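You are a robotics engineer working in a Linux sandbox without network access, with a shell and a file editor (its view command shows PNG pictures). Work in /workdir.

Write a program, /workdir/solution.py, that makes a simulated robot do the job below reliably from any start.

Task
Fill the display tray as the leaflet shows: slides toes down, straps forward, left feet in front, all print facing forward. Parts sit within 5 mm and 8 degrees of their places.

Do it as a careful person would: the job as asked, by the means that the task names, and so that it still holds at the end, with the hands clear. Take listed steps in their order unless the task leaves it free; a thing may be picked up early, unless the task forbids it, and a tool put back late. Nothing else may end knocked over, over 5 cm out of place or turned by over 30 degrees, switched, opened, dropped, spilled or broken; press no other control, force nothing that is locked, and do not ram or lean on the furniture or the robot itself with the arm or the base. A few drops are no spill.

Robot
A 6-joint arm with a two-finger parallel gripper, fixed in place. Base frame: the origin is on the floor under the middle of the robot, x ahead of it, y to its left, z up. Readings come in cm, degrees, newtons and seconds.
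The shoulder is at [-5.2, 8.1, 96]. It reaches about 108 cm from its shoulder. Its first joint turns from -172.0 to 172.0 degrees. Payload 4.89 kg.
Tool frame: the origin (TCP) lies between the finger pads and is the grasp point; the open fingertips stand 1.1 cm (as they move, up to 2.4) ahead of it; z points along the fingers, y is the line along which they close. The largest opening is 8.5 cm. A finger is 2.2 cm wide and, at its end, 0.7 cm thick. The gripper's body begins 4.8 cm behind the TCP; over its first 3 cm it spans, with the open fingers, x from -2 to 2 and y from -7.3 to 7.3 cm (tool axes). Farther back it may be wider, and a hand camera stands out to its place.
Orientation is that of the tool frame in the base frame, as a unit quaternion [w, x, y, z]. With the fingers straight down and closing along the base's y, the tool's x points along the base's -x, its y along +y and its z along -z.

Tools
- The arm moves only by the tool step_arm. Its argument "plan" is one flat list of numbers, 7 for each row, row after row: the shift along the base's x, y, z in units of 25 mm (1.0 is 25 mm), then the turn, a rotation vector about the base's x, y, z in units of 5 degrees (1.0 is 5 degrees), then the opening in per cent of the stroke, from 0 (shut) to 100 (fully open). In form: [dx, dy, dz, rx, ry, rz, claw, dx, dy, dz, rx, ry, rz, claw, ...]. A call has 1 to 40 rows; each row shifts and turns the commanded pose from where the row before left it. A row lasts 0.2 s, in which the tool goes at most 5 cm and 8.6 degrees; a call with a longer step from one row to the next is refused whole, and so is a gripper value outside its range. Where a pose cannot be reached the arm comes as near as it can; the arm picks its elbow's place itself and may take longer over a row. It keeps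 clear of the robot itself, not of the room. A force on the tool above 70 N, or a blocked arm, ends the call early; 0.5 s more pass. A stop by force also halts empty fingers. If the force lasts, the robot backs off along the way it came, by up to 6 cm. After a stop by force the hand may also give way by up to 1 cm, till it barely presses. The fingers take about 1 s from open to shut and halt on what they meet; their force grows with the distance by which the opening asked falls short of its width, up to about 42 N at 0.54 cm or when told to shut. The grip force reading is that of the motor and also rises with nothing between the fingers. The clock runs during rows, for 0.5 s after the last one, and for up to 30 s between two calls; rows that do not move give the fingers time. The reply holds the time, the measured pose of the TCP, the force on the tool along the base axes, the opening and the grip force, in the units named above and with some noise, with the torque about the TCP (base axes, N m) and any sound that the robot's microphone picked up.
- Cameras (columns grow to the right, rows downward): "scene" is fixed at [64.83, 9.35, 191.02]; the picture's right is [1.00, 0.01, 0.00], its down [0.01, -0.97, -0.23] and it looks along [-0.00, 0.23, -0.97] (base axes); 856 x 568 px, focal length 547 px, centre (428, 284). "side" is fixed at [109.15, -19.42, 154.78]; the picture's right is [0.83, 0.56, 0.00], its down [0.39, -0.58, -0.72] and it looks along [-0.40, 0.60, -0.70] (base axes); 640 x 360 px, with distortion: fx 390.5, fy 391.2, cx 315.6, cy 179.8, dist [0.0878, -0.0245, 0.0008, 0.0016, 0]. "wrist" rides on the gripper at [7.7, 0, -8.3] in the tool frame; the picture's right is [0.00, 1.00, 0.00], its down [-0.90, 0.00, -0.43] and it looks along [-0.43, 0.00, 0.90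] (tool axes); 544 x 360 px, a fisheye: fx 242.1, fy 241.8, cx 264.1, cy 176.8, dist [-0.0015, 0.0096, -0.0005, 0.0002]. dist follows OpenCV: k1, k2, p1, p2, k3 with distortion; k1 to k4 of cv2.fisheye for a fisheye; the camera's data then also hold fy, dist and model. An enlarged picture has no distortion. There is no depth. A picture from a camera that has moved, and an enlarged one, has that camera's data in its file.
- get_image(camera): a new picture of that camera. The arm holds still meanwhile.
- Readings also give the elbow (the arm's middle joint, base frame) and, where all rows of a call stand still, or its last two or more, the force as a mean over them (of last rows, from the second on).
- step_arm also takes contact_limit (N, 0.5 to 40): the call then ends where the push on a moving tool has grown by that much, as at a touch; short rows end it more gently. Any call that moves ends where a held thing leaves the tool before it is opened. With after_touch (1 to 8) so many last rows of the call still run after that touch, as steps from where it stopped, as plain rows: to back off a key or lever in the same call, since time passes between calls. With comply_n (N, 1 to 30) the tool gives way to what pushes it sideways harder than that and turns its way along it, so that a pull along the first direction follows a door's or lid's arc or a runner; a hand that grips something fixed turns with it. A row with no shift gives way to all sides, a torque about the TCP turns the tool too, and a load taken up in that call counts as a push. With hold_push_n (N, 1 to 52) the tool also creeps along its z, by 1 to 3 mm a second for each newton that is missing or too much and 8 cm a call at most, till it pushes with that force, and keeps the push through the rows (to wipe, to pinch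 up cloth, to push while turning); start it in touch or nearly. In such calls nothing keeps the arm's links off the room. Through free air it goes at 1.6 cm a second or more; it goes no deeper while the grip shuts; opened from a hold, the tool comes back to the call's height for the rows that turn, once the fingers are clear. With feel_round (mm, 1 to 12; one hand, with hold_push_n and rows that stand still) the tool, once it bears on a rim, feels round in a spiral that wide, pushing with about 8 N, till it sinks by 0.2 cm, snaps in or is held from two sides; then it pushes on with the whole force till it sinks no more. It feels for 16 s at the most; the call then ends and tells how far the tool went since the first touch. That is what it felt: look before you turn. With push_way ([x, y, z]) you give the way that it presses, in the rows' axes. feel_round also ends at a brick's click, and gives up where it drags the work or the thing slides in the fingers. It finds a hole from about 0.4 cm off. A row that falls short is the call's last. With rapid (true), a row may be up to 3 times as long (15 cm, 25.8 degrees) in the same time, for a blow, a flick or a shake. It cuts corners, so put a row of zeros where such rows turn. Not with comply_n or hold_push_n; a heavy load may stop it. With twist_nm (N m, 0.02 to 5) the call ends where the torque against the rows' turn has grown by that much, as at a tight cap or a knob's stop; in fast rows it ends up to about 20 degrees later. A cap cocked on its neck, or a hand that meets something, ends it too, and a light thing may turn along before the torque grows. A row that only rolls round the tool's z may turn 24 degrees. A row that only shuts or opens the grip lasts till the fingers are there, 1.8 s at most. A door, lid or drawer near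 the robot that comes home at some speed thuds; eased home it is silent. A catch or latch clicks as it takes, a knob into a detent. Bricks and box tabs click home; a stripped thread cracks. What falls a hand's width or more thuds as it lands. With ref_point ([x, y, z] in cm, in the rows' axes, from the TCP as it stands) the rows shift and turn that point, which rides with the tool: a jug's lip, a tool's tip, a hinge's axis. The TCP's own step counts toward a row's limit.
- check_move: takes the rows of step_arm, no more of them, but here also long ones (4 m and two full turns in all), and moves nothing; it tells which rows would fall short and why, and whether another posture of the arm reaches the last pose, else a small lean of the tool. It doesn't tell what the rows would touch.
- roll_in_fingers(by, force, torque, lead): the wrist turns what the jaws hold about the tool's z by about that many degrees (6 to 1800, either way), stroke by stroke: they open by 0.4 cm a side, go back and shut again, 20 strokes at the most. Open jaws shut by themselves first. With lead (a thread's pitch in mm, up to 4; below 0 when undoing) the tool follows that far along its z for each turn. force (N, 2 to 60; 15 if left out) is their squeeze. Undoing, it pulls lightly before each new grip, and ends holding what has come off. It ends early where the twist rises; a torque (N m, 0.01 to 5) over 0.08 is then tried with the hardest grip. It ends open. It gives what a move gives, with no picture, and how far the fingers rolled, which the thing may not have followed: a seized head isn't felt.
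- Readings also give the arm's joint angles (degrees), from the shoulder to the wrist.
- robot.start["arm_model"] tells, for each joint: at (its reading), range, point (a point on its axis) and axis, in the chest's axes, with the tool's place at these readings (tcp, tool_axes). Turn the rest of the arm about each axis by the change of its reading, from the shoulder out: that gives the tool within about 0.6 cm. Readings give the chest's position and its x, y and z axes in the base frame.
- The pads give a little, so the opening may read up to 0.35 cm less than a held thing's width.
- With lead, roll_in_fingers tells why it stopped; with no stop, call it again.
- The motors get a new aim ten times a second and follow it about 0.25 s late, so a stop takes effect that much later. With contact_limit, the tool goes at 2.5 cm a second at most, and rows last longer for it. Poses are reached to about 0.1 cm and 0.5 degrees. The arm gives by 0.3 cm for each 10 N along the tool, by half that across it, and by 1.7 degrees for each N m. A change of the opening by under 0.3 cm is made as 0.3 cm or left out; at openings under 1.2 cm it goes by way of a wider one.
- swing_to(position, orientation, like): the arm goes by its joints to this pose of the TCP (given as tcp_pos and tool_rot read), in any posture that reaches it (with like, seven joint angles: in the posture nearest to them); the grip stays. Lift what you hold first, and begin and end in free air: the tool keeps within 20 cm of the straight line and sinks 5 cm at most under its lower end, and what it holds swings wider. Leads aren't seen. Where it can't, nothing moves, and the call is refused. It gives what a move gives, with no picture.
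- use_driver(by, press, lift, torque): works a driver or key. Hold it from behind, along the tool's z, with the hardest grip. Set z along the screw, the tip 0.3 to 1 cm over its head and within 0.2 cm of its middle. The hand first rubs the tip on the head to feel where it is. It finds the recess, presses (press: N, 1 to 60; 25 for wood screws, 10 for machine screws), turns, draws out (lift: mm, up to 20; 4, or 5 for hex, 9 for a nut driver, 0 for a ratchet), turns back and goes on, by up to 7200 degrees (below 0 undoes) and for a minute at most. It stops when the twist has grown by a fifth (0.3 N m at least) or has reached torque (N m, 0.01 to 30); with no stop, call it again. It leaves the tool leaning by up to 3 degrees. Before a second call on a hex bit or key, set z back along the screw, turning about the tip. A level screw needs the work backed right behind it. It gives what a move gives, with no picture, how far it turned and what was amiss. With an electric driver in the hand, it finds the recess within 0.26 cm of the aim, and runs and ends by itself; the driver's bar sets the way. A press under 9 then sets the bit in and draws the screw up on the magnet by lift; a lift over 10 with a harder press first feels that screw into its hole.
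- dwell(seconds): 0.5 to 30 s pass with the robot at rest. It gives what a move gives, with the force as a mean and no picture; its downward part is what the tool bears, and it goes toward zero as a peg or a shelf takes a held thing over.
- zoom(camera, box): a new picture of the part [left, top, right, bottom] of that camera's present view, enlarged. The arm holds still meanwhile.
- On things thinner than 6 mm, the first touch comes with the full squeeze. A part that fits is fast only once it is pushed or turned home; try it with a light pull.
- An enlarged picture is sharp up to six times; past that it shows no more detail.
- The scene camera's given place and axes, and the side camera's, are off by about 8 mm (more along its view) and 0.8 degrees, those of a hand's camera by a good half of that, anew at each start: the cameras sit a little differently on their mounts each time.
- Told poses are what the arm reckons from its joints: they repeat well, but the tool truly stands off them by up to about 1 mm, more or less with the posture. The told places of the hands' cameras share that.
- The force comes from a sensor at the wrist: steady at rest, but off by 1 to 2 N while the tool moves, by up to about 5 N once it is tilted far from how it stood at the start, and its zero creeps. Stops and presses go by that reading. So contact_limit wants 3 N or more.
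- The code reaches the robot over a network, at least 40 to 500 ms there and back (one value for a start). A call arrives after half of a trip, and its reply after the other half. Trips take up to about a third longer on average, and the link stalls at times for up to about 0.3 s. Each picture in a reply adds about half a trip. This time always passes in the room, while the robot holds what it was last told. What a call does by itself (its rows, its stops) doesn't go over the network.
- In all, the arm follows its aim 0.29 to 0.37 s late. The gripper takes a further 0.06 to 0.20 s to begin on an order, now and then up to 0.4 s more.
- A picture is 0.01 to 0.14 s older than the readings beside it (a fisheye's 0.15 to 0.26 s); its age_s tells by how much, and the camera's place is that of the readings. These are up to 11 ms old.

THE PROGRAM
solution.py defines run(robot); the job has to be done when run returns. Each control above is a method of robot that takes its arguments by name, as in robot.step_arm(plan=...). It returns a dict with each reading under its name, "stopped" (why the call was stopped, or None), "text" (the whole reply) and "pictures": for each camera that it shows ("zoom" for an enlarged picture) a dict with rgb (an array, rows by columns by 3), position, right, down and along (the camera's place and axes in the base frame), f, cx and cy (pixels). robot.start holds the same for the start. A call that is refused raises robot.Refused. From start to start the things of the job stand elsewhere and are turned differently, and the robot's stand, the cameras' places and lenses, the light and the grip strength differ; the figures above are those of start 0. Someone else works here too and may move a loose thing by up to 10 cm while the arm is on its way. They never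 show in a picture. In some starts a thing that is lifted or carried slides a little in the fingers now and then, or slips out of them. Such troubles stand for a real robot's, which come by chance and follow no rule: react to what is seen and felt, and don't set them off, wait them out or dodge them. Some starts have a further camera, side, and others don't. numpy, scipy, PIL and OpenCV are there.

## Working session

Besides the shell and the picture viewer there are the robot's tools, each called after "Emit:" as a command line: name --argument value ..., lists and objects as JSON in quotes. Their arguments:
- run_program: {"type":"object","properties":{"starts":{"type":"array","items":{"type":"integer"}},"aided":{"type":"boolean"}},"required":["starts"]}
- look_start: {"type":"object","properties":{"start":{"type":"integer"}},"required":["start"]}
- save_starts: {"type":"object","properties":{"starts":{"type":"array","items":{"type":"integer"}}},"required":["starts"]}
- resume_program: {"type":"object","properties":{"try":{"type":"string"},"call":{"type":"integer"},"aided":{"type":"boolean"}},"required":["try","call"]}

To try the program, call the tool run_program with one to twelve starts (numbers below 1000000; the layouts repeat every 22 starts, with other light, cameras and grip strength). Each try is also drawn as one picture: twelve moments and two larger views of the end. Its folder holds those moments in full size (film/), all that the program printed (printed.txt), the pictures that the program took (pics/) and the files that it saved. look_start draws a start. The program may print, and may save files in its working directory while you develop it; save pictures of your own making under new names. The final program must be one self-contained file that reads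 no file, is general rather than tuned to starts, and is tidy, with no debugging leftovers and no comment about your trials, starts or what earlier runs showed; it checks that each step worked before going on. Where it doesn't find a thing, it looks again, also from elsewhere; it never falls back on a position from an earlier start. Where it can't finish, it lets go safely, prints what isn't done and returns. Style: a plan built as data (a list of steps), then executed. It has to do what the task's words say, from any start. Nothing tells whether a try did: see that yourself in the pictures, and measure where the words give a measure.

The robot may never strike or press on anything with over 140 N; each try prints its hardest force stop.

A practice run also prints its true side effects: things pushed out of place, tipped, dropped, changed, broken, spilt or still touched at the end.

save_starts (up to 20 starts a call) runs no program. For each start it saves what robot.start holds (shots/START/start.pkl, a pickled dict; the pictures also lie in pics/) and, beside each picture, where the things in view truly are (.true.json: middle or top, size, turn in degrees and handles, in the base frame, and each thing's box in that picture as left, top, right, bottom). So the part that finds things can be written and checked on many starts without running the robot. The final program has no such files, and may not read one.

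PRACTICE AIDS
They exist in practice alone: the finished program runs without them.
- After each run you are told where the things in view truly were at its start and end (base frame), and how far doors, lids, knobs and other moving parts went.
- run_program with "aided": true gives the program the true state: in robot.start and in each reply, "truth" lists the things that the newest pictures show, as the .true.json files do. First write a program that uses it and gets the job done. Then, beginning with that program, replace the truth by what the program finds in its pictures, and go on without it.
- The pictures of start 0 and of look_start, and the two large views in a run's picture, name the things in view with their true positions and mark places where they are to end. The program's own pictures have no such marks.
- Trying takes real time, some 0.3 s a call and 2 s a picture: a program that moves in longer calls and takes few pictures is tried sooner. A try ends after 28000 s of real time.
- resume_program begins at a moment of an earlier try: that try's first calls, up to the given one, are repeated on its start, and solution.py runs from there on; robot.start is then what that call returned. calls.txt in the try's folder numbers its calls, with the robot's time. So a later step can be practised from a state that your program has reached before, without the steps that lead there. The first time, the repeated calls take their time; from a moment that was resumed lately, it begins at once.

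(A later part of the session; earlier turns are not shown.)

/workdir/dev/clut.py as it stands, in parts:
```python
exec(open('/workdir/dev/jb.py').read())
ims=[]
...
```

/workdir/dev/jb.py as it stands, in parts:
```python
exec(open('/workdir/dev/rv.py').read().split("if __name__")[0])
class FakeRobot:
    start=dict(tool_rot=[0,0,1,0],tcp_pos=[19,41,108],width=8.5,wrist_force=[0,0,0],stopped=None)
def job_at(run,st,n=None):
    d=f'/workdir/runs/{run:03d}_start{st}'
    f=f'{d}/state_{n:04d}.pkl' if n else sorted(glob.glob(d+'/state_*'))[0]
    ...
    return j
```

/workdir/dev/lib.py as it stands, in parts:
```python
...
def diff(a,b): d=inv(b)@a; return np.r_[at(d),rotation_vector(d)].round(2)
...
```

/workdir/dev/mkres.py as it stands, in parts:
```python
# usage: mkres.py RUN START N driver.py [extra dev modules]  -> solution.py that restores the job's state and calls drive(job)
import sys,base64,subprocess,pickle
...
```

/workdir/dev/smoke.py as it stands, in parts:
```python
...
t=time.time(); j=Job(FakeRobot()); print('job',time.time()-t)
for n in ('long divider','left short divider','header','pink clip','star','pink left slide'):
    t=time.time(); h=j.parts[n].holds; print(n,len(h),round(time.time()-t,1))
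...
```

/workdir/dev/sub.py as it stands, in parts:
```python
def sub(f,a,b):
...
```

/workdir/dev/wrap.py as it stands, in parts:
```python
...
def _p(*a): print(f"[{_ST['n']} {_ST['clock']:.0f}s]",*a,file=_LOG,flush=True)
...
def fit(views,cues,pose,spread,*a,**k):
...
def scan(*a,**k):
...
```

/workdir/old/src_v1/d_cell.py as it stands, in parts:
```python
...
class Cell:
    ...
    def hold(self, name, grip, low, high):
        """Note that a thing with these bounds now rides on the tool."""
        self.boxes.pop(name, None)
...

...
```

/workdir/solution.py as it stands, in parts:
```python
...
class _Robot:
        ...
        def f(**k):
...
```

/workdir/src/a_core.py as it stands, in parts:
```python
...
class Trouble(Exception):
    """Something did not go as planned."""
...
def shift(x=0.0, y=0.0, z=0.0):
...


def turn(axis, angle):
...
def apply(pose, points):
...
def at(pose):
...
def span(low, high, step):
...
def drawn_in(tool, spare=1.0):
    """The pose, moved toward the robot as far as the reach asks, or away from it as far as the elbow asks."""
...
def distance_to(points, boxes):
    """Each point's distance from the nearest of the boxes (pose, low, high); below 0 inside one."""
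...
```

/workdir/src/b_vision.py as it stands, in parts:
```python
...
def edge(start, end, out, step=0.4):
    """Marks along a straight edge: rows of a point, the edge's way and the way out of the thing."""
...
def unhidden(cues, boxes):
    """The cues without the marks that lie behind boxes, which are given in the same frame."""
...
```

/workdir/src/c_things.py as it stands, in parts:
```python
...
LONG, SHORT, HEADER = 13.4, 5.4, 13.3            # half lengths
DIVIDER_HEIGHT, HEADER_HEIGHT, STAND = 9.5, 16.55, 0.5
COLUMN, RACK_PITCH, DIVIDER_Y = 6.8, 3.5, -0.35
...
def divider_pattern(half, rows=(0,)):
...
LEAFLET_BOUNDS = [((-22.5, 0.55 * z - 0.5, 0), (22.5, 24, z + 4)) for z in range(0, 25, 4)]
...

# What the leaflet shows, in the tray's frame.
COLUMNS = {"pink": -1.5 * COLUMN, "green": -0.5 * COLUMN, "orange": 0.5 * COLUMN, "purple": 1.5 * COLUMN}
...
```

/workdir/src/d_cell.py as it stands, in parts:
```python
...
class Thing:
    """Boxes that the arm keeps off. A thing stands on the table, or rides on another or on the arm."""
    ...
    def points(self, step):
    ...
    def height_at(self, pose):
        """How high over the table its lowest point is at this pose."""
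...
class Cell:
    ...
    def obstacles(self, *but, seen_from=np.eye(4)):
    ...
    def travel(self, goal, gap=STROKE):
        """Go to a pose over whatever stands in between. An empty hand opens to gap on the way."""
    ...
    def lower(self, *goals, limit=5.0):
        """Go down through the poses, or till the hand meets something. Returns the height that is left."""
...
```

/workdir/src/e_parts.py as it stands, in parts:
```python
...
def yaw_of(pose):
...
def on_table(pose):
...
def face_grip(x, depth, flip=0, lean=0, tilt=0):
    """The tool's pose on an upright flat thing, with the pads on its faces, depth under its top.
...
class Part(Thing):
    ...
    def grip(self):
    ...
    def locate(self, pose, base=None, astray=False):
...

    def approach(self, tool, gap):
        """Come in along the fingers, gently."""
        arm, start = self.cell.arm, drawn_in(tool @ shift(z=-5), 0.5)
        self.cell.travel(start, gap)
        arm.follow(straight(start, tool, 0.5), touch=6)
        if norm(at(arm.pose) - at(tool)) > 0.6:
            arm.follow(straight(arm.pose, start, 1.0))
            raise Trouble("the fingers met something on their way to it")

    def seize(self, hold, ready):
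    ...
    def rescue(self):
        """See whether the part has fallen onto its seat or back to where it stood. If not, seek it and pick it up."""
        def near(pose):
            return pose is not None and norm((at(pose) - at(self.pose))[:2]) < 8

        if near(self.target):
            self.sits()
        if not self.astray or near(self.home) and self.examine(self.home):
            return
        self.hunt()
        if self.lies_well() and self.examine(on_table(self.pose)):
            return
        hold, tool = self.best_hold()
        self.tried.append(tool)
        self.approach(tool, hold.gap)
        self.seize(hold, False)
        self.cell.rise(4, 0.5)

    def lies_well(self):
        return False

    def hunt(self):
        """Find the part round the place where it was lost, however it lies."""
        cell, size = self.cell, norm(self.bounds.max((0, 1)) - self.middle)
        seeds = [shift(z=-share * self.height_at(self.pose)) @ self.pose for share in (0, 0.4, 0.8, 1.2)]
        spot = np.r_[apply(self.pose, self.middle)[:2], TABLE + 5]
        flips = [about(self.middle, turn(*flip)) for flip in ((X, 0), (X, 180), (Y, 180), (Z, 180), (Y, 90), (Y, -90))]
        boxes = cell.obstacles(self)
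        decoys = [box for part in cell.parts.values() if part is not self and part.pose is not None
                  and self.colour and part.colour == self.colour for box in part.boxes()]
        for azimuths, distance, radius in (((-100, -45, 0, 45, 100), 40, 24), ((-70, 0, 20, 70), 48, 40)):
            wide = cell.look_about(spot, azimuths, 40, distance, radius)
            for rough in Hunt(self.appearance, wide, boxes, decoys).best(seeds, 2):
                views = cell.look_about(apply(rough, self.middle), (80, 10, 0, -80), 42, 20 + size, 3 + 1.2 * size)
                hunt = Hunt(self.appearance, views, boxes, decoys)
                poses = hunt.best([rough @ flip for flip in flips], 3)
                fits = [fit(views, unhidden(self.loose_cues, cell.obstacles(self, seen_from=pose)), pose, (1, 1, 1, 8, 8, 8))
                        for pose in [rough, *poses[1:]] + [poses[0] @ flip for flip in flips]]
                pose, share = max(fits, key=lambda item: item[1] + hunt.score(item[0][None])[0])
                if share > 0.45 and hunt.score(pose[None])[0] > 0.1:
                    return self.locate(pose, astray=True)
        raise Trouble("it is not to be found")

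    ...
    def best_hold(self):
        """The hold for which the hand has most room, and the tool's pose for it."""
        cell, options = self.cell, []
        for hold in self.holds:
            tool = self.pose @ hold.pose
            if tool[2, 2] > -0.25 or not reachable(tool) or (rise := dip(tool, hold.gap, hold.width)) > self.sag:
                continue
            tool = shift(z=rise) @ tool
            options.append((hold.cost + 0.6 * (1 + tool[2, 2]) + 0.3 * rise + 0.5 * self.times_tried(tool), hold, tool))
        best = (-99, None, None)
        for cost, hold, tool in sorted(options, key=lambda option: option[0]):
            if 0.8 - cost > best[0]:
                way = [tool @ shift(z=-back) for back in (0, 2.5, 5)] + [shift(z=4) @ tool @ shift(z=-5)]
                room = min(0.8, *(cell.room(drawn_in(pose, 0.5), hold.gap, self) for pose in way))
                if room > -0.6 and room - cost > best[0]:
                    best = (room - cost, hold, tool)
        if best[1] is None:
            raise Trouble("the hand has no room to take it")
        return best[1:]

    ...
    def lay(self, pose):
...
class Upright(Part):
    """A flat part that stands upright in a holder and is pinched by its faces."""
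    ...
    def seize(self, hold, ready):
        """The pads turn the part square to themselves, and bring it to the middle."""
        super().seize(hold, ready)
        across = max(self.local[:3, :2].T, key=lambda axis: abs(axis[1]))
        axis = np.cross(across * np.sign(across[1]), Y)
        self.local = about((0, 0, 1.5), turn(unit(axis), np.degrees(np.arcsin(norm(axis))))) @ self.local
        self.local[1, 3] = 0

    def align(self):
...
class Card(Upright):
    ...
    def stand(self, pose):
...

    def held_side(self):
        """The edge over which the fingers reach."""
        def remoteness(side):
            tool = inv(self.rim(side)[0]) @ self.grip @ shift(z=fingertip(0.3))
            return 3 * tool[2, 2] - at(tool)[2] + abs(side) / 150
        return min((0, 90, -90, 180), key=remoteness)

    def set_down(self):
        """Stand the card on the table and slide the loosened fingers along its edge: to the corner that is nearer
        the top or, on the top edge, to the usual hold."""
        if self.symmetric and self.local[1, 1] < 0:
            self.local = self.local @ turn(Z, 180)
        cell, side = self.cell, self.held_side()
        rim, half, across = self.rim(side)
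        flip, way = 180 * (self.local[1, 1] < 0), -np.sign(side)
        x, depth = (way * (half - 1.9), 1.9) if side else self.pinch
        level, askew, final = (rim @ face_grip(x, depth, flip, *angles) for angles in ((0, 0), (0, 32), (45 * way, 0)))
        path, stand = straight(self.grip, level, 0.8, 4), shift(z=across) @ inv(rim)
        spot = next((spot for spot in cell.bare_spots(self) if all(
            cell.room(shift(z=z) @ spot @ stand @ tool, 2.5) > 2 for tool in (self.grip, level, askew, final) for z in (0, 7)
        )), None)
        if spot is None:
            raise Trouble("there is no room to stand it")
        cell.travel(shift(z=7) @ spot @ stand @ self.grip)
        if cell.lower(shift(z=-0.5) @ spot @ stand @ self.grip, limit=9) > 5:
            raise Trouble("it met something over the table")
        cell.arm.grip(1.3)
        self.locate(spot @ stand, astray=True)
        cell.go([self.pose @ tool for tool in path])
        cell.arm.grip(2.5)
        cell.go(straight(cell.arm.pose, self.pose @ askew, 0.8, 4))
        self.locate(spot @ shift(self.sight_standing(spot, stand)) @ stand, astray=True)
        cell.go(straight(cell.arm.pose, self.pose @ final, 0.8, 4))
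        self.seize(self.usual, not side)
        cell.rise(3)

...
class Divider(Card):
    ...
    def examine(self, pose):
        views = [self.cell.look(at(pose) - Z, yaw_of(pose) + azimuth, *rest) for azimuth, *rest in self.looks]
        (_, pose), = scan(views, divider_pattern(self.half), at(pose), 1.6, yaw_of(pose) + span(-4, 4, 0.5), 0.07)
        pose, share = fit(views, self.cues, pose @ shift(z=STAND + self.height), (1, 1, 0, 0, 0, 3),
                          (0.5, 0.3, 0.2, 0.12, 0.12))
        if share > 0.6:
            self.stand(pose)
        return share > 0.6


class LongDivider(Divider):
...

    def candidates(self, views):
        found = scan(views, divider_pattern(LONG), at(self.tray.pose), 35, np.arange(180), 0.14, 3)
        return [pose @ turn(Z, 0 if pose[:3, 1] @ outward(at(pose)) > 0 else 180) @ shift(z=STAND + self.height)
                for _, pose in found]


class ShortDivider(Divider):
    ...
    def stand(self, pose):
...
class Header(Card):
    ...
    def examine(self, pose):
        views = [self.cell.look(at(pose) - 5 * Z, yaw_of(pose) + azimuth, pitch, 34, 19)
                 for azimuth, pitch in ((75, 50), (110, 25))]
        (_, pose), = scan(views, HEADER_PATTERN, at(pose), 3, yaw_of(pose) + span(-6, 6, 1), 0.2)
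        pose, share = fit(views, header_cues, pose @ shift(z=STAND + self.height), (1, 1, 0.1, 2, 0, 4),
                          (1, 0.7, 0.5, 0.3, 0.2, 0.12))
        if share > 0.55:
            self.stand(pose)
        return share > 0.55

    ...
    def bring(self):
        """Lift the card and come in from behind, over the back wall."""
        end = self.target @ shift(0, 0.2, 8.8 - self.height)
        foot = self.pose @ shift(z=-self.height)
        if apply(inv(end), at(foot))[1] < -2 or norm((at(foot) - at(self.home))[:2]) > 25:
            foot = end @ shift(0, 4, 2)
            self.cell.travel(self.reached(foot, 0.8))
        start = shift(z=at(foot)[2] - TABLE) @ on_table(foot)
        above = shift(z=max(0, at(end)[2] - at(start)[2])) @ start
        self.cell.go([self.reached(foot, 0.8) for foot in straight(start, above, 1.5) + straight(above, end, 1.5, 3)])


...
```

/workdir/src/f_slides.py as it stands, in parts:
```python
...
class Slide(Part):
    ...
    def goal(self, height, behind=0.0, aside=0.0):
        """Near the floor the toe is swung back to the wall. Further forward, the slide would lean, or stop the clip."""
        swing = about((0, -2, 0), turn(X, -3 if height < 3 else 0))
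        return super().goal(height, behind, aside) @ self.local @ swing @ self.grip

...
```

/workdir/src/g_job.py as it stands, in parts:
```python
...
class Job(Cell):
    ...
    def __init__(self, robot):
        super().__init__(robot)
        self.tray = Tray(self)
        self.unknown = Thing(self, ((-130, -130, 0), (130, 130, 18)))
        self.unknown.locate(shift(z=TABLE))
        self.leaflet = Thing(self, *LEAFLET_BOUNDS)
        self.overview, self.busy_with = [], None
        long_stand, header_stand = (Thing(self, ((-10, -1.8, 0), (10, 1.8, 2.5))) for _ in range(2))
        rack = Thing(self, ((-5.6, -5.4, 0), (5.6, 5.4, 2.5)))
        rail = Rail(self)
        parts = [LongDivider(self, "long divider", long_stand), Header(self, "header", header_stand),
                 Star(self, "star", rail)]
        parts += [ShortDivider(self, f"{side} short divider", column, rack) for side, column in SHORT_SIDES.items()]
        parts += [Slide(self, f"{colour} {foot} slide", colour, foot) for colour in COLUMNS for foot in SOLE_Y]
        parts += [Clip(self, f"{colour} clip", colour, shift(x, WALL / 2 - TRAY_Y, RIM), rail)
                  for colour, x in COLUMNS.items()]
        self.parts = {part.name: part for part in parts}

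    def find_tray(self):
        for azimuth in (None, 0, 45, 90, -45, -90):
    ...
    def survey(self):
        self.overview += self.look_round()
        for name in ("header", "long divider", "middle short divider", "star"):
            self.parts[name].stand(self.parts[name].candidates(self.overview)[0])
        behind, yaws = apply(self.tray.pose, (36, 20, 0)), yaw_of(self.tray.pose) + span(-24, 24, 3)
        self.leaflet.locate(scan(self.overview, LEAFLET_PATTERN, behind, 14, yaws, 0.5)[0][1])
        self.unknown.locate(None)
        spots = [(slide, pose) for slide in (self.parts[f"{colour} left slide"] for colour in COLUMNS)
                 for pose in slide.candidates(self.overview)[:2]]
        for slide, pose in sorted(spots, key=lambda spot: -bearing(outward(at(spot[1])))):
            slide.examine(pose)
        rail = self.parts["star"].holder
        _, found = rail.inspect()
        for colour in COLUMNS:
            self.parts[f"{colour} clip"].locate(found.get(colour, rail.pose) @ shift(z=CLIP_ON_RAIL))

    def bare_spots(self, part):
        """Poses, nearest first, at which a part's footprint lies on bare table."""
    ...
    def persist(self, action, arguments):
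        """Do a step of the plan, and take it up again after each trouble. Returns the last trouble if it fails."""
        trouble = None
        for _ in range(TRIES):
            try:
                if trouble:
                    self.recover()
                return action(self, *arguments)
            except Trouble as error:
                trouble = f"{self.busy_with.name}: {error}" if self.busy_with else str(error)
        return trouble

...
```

View /workdir/v/a.png

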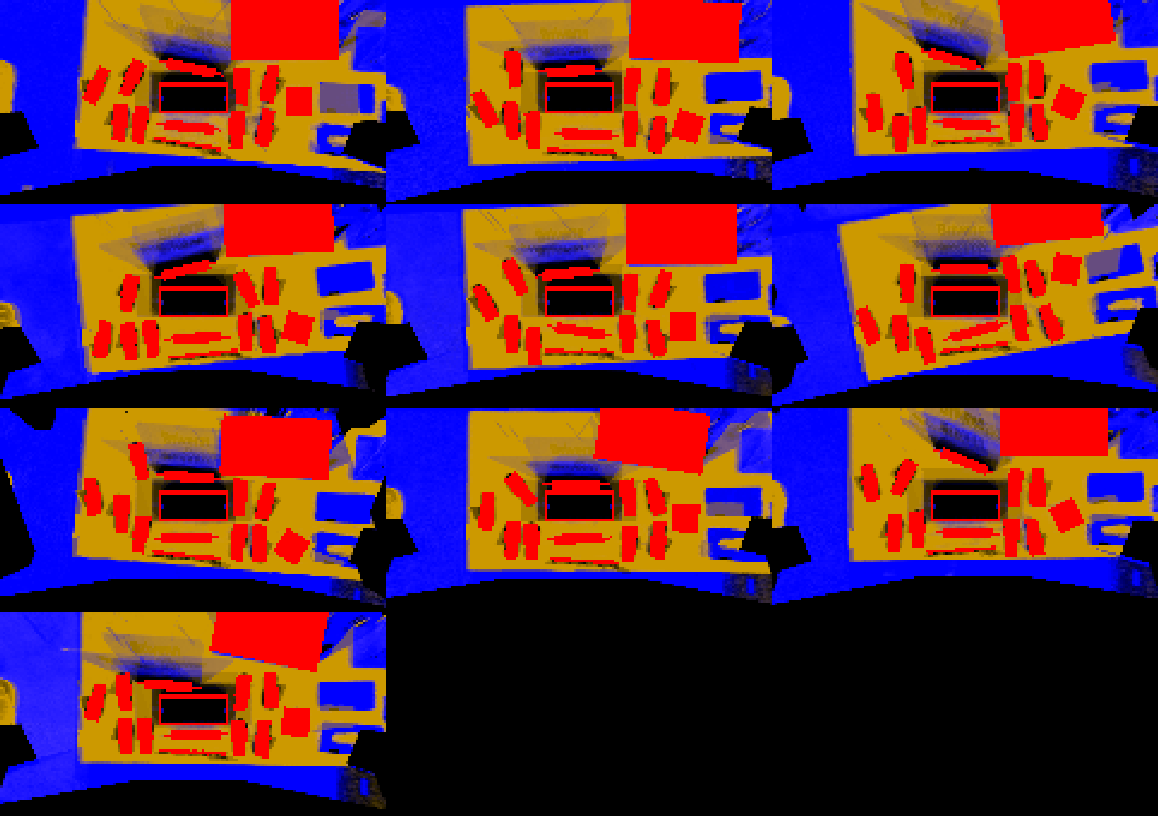

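```bash
cd /workdir; cat dev/sub.py; cat > /tmp/e.py <<'E'
exec(open('dev/sub.py').read())
# toe swing
sub('f_slides.py','turn(X, -3 if height < 3 else 0)','turn(X, -2 if height < 3 else 0)')
# plates
sub('c_things.py','''# What the leaflet shows''','''# Steel plates for another job lie beyond the rack. The origin is the middle of their left edge.
PLATES_BOUNDS = ((-0.5, -24, 0), (30, 24, 2.8))
PLATES_PATTERN = [("grey", 2, 0.5, 3, -14, 14, 1), ("grey", 2, -3.5, -1, -14, 14, -1.3)]

# What the leaflet shows''')
sub('g_job.py','''        self.leaflet = Thing(self, *LEAFLET_BOUNDS)
''','''        self.leaflet = Thing(self, *LEAFLET_BOUNDS)
''')
sub('g_job.py','''        self.parts = {part.name: part for part in parts}
''','''        self.parts = {part.name: part for part in parts}
        self.plates = Thing(self, PLATES_BOUNDS)
''')
sub('g_job.py','''        self.unknown.locate(None)
''','''        (score, pose), = scan(self.overview, PLATES_PATTERN, apply(self.tray.pose, (52, -6, 0)), 10, yaws, 0.5)
        self.plates.locate(pose if score > 0.3 else None)
        self.unknown.locate(None)
''')
# hidden marks
sub('e_parts.py','''    def approach(self, tool, gap):''','''    def in_sight(self, cues, pose):
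        """The cues, without what other things hide of the part at this pose."""
        return unhidden(cues, self.cell.obstacles(self, seen_from=pose))

    def approach(self, tool, gap):''')
sub('e_parts.py','''                fits = [fit(views, unhidden(self.loose_cues, cell.obstacles(self, seen_from=pose)), pose, (1, 1, 1, 8, 8, 8))
''','''                fits = [fit(views, self.in_sight(self.loose_cues, pose), pose, (1, 1, 1, 8, 8, 8))
''')
sub('e_parts.py','''        pose, share = fit(views, header_cues, pose @ shift(z=STAND + self.height), (1, 1, 0.1, 2, 0, 4),
                          (1, 0.7, 0.5, 0.3, 0.2, 0.12))
''','''        pose = pose @ shift(z=STAND + self.height)
        pose, share = fit(views, self.in_sight(self.cues, pose), pose, (1, 1, 0.1, 2, 0, 4),
                          (1, 0.7, 0.5, 0.3, 0.2, 0.12))
''')
sub('e_parts.py','''        pose, share = fit(views, self.cues, pose @ shift(z=STAND + self.height), (1, 1, 0, 0, 0, 3),
                          (0.5, 0.3, 0.2, 0.12, 0.12))
''','''        pose = pose @ shift(z=STAND + self.height)
        pose, share = fit(views, self.in_sight(self.cues, pose), pose, (1, 1, 0, 0, 0, 3), (0.5, 0.3, 0.2, 0.12, 0.12))
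''')
sub('e_parts.py','''        if apply(inv(end), at(foot))[1] < -2 or norm((at(foot) - at(self.home))[:2]) > 25:
''','''        beside, behind, _ = apply(inv(end), at(foot))
        if behind < -2 or abs(beside) > 25:
''')
# grip check
sub('e_parts.py','''        super().seize(hold, ready)
        across = max(''','''        super().seize(hold, ready)
        if self.cell.arm.width > hold.width + 0.2:
            self.cell.arm.grip(hold.gap)
            self.locate(self.pose, astray=True)
            raise Trouble("the fingers caught something else with it")
        across = max(''')
sub('e_parts.py','''                room = min(0.8, *(cell.room(drawn_in(pose, 0.5), hold.gap, self) for pose in way))
''','''                rooms = [cell.room(drawn_in(pose, 0.5), hold.gap, self) for pose in way]
                room = min(0.8, *rooms, *(cell.room(tool, gap, self) for gap in span(hold.width, hold.gap, 0.8)))
''')
# side regrip
sub('e_parts.py','abs(side) / 150','abs(side) / 100')
sub('e_parts.py','(way * (half - 1.9), 1.9) if side','(way * (half - 1.4), 2.1) if side')
E
python3 /tmp/e.py; grep -h "grip seize<seize" runs/032*/log.txt runs/025*/log.txt | awk '{print $NF}' | sort -n | uniq -c | tr '\n' ';'
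cat > dev/t1.py <<'E'
exec(open('/workdir/dev/jb.py').read())
for st in (112,113,115,116,117,118,119,120,121,122):
    j=job_at(32,st); yaws=yaw_of(j.tray.pose) + span(-24, 24, 3)
    (s,p),=scan(j.overview, PLATES_PATTERN, apply(j.tray.pose, (52, -6, 0)), 10, yaws, 0.5)
    j.plates.locate(p)
    print(st,round(s,2),diff(p,j.tray.pose)[[0,1,5]],'rack',diff(j.parts['left short divider'].holder.pose,j.tray.pose)[:2],end=' ')
    for nm in ('long divider','header','left short divider'):
        c=j.parts[nm]; sp=j.bare_spots(c); stand=shift(z=c.height)
        out=[]
        for lim in (2,0.8):
            tools=[face_grip(*c.pinch),face_grip(*c.pinch,0,0,32)]
            out.append(sum(all(j.room(shift(z=z)@s@stand@t,2.5,c)>lim for t in tools for z in (0,7)) for s in sp[::5])*5)
        print(nm[:6],len(sp),out,end=' ')
    print()
E
python3 dev/t1.py
```

```text
def sub(f,a,b):
    f='/workdir/src/'+f if '/' not in f else f
    s=open(f).read(); assert s.count(a)==1,(f,a,s.count(a)); open(f,'w').write(s.replace(a,b))
      9 0.26;     16 0.27;     57 0.28;     39 0.29;      1 0.31;      5 0.32;      4 0.7;     20 0.71;     23 0.72;     24 0.73;      1 0.89;      1 1.32;      1 2.51;      1 2.68;112 0.44 [51.69 -8.98 -6.  ] rack [44.04 -1.4 ] long d 630 [0, 0] header 652 [0, 0] left s 3512 [295, 320] 
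113 0.66 [52.83 -4.86  9.  ] rack [ 45.12 -12.01] long d 622 [0, 0] header 624 [5, 5] left s 3010 [115, 115] 
115 0.59 [52.47 -0.92  6.  ] rack [42.77 -2.03] long d 332 [10, 10] header 342 [0, 0] left s 2484 [135, 150] 
116 0.65 [52.21 -0.91  9.  ] rack [ 43.45 -11.  ] long d 628 [0, 0] header 600 [0, 0] left s 2968 [5, 10] 
117 0.6 [51.87 -3.5   3.  ] rack [ 42.95 -10.55] long d 436 [0, 0] header 406 [0, 0] left s 2364 [80, 80] 
118 0.54 [52.37  4.3  12.  ] rack [41.9  13.51] long d 760 [0, 0] header 786 [0, 0] left s 3560 [250, 275] 
119 0.66 [50.5 -9.  -0. ] rack [ 40.87 -17.28] long d 594 [0, 0] header 608 [0, 0] left s 3346 [230, 240] 
120 0.59 [52.58 -7.47  3.  ] rack [44.23 -5.19] long d 724 [0, 0] header 728 [0, 0] left s 3312 [95, 105] 
121 0.62 [50.77 -1.56  3.  ] rack [42.1  -4.23] long d 202 [0, 0] header 214 [0, 0] left s 2388 [265, 285] 
122 0.64 [51.87 -3.5   3.  ] rack [42.58 -5.22] long d 728 [0, 0] header 720 [0, 0] left s 3538 [130, 135] 
```

```bash
cd /workdir; grep -B3 -A6 -E "grip seize<seize 0.0 -> (0.89|1.32|2.51|2.68)" runs/032*/log.txt runs/025*/log.txt | sed 's|runs/||; s|/log.txt||' | cut -c1-170; grep -h "lower set_down" runs/0[23]*/log.txt | awk '{print $6}' | tr '\n' ' '
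```

```text
032_start117-[75 172s]   fit hunt<rescue [30, 31, 32, 33] [ 0.23  0.37  0.01 -1.13 -0.17  1.21] 0.27
032_start117-[75 172s]   hunt rescue<advance at [ 1.1 -7.3  4.7] tilt 13 true 14 err [-0.   -0.09 -0.03]
032_start117-[75 172s]   best_hold rescue<advance cost 0.03 gap 1.7 tip [ 1.6  0.  -1.9] way [ 0.  0. -1.] world [-0.17 -0.15 -0.97] room 0.1
032_start117:[78 203s]   grip seize<seize 0.0 -> 0.89
032_start117-[79 206s]   held_side set_down<advance 0
032_start117-[79 206s] TROUBLE ('there is no room to stand it',) set_down<advance
032_start117-[80 208s]   grip note_loss<recover 0.0 -> 0.6
032_start117-[83 216s]    MOVED display tray [ 58.3  65.9 102.1  41.    5. ] from [ 64.5  63.9  79.6 -48.    0. ]
032_start117-[83 216s]    held long divider centre err [-0.04 -0.13 -0.07] tilt err 0
032_start117-[83 216s]   fit track<find [34] [-0. -0.  0.  0.  0.  0.] 0.0
--
032_start122-[266 637s]   fit hunt<rescue [86, 87, 88, 89] [ 0.52 -0.53 -0.08  6.24  8.08 -7.12] 0.23
032_start122-[266 637s]   hunt rescue<advance at [50.5 -6.1  2.6] tilt 88 true 88 err [ 0.02 -0.02  0.07]
032_start122-[266 637s]   best_hold rescue<advance cost 0.72 gap 2.6 tip [-3.7 -0.5 -4.8] way [ 0.82 -0.57  0.  ] world [ 0.61  0.54 -0.57] room 1.7
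032_start122:[269 661s]   grip seize<seize 0.0 -> 1.32
032_start122-[270 664s]   held_side set_down<advance -90
032_start122-[272 673s]    STOP row  touch [0.3, 0.7, 0.9] w 0.29
032_start122-[272 673s]   lower set_down<advance left 0.68 off [-0.02  0.   -0.68  0.15 -0.02 -0.2 ] F [0.3 0.7 0.9] w 0.29
032_start122-[273 674s]   grip set_down<advance 1.3 -> 1.27
032_start122-[275 678s]   grip set_down<advance 2.5 -> 2.48
032_start122-[277 680s]   sight_standing set_down<advance -0.02 true [array([ 0.05, -0.06])]
3.30 1.52 1.57 1.54 2.07 1.67 1.61 1.56 0.69 0.59 1.47 0.62 0.40 2.26 0.68 0.53 0.49 0.49 0.49 0.51 0.50 0.40 0.50 0.51 0.48 
```

```bash
cd /workdir; cat > /tmp/e.py <<'E'
exec(open('dev/sub.py').read())
sub('e_parts.py','''        if self.cell.arm.width > hold.width + 0.2:
            self.cell.arm.grip(hold.gap)
            self.locate(self.pose, astray=True)
            raise Trouble("the fingers caught something else with it")
''','')
sub('e_parts.py','''        self.approach(tool, hold.gap)
        self.seize(hold, False)
        self.cell.rise(4, 0.5)
''','''        self.approach(tool, hold.gap)
        self.pick_up(hold)

    def pick_up(self, hold):
        lowest = self.height_at(self.pose)
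        self.seize(hold, False)
        self.cell.rise(4 + max(0, lowest - self.height_at(self.pose)), 0.5)
''')
sub('e_parts.py','''    def held_side(self):''','''    def pick_up(self, hold):
        """If the fingers have caught something else with the card, such as the wall it leans on, put both back."""
        arm, pose = self.cell.arm, self.pose
        tool = arm.pose
        super().pick_up(hold)
        if arm.width > hold.width + 0.2:
            self.lay(tool @ self.local)
            self.locate(pose, astray=True)
            raise Trouble("the fingers caught something else with it")

    def footings(self):
        return self.cell.bare_spots(self)

    def held_side(self):''')
sub('e_parts.py','''        spot = next((spot for spot in cell.bare_spots(self) if all(
            cell.room(shift(z=z) @ spot @ stand @ tool, 2.5) > 2 for tool in (self.grip, level, askew, final) for z in (0, 7)
        )), None)
        if spot is None:
            raise Trouble("there is no room to stand it")
        cell.travel(shift(z=7) @ spot @ stand @ self.grip)
        if cell.lower(shift(z=-0.5) @ spot @ stand @ self.grip, limit=9) > 5:
            raise Trouble("it met something over the table")
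        cell.arm.grip(1.3)
''','''        spot = self.stand_down(stand, [level, askew, final])
        cell.arm.grip(1.3)
''')
sub('e_parts.py','''    def set_down(self):
        """Stand the card on the table and''','''    def stand_down(self, stand, grips):
        """Lower the held card, posed as stand, onto a footing where the hand has room for these grips. Returns that."""
        cell, body = self.cell, apply(stand, self.points(2))
        tools, boxes = [stand @ grip for grip in (self.grip, *grips)], cell.obstacles(self.holder)
        for least, spot in product((2, 0.8), self.footings()):
            if (all(cell.room(shift(z=z) @ spot @ tool, 2.5) > least for tool in tools for z in (0, 7))
                    and distance_to(apply(spot, body), boxes).min() > 0.4):
                cell.travel(shift(z=7) @ spot @ tools[0])
                for ground in (spot, on_table(spot)):
                    if (left := cell.lower(shift(z=-0.5) @ ground @ tools[0], limit=9)) > 0.2:
                        break
                if left > 5:
                    raise Trouble("it met something over the table")
                return ground
        raise Trouble("there is no room to stand it")

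    def set_down(self):
        """Stand the card on the table and''')
sub('e_parts.py','''    def candidates(self, views):
        found = scan(views, divider_pattern(LONG)''','''    def footings(self):
        """While the slides fill the table, the card is best stood across the top of its holder."""
        top = self.holder.pose @ shift(z=HOLDER_HEIGHT)
        return [top @ turn(Z, flip + angle) for angle in (10, -10, 20, -20) for flip in (0, 180)] + super().footings()

    def candidates(self, views):
        found = scan(views, divider_pattern(LONG)''')
sub('c_things.py','DIVIDER_HEIGHT, HEADER_HEIGHT, STAND = 9.5, 16.55, 0.5','DIVIDER_HEIGHT, HEADER_HEIGHT, HOLDER_HEIGHT, STAND = 9.5, 16.55, 2.4, 0.5')
sub('g_job.py','(10, 1.8, 2.5)','(10, 1.8, HOLDER_HEIGHT)')
sub('g_job.py','(5.6, 5.4, 2.5)','(5.6, 5.4, HOLDER_HEIGHT)')
E
python3 /tmp/e.py
cat > dev/campA.py <<'E'

# ---- campaign: drop chosen parts once each
_DR['rng']=_rnd.Random(); _DR['did']=set()
_take=Upright.take
_WHO=__WHO__
def _tk(s):
    rise=_DR.setdefault('seed',_DR['rng'].seed(int(1000*norm(at(s.cell.tray.pose)))+__SEED__))
    if s.name in _WHO and s.name not in _DR['did']:
        _DR['did'].add(s.name); _DR['left']=_DR['rng'].randrange(*_WHO[s.name]); _p('PLANNED',_DR['left'])
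    _take(s)
Upright.take=_tk
PLAN=PLAN[:__END__]
E
grep -A14 "STEP long" runs/032_start116/log.txt | cut -c1-120; sed -n 40,75p runs/032_start116/calls.txt | cut -c1-100
```

```text
[37 85s] STEP long divider
[41 90s]   scan examine<find line [(0.72, [46.6, 60.1], -48)]
[41 90s]   fit examine<find [19, 20] [-0.02  0.    0.    0.    0.   -0.25] 0.91
[43 95s]   fit take<advance [21] [ 0.   -0.08  0.    0.    0.   -0.09] 0.84
[44 98s]   lower take<advance left -0.03 off [-0.    0.04  0.03 -0.05 -0.1   0.06] F [ 0.81 -0.4   0.72] w 2.52
[46 102s]   grip seize<seize 0.0 -> 0.28
[49 107s]    held long divider centre err [ 0.06  0.03 -0.02] tilt err 0
[49 107s]   fit track<align [22] [-0.   -0.07  0.    0.    0.   -0.21] 0.74
[49 107s]   fit track<align [22] [-0.   -0.06  0.    0.    0.   -0.05] 0.72
[49 107s]   fit track<align [22] [-0.    0.01  0.    0.    0.    0.16] 0.71
[49 107s]   fit align<feed [22] [ 0.   -0.09  0.    0.    0.    0.4 ] 0.76
[53 114s]   lower feed<put left -0.02 off [-0.02 -0.01  0.02 -0.35 -0.11  0.05] F [ 0.36 -0.32  0.37] w 0.28
[54 114s]    held long divider centre err [ 0.    0.07 -0.02] tilt err 0
[54 114s]   fit track<align [23] [-0.    0.01  0.    0.    0.    0.02] 0.87
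[54 114s]   fit track<align [23] [-0.    0.01  0.    0.    0.    0.07] 1.0
40 90.4 s step_arm
41 90.5 s zoom
42 95.0 s step_arm
43 95.1 s zoom
44 98.4 s step_arm
45 99.8 s step_arm
46 101.5 s step_arm
47 103.4 s step_arm
48 107.0 s step_arm
49 107.1 s zoom
50 108.6 s step_arm
51 110.0 s step_arm
52 111.3 s step_arm
53 114.5 s step_arm
54 114.6 s zoom
55 116.1 s step_arm
56 119.9 s step_arm
57 121.5 s step_arm
58 123.4 s step_arm
59 127.4 s step_arm
60 127.5 s zoom
61 130.5 s step_arm
62 130.7 s zoom
63 136.8 s step_arm
64 136.9 s zoom
65 140.2 s step_arm
66 141.9 s step_arm
67 146.3 s step_arm
68 147.8 s step_arm
69 149.5 s step_arm
70 153.5 s step_arm
71 153.6 s zoom
72 158.2 s step_arm
73 158.3 s zoom
74 163.0 s step_arm
75 163.1 s zoom
```

```bash
cd /workdir; cat > /tmp/e.py <<'E'
exec(open('dev/sub.py').read())
sub('g_job.py','except Trouble as error:','except Exception as error:')
E
python3 /tmp/e.py
cat > dev/mk.sh <<'E'
cd /workdir; cat src/[a-z]_*.py > solution.py; [ -n "$1" ] && sed -i 's/except Exception as error/except Trouble as error/' solution.py; for f in "$@"; do cat dev/$f.py >> solution.py; done; python3 -c "import ast;ast.parse(open('solution.py').read())"
E
cat > dev/camp.sh <<'E'
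# usage: camp.sh "{name:(lo,hi)}" END SEED
cd /workdir; sh dev/mk.sh wrap drop campA; python3 - "$@" <<'P'
import sys
s=open('solution.py').read().replace('__WHO__',sys.argv[1]).replace('__END__',sys.argv[2]).replace('__SEED__',sys.argv[3]); open('solution.py','w').write(s)
P
E
sh dev/camp.sh "{'long divider':(0,24),'left short divider':(0,34),'middle short divider':(0,34),'right short divider':(0,34)}" 5 0; tail -5 solution.py
```

```text
    if s.name in _WHO and s.name not in _DR['did']:
        _DR['did'].add(s.name); _DR['left']=_DR['rng'].randrange(*_WHO[s.name]); _p('PLANNED',_DR['left'])
    _take(s)
Upright.take=_tk
PLAN=PLAN[:5]
```

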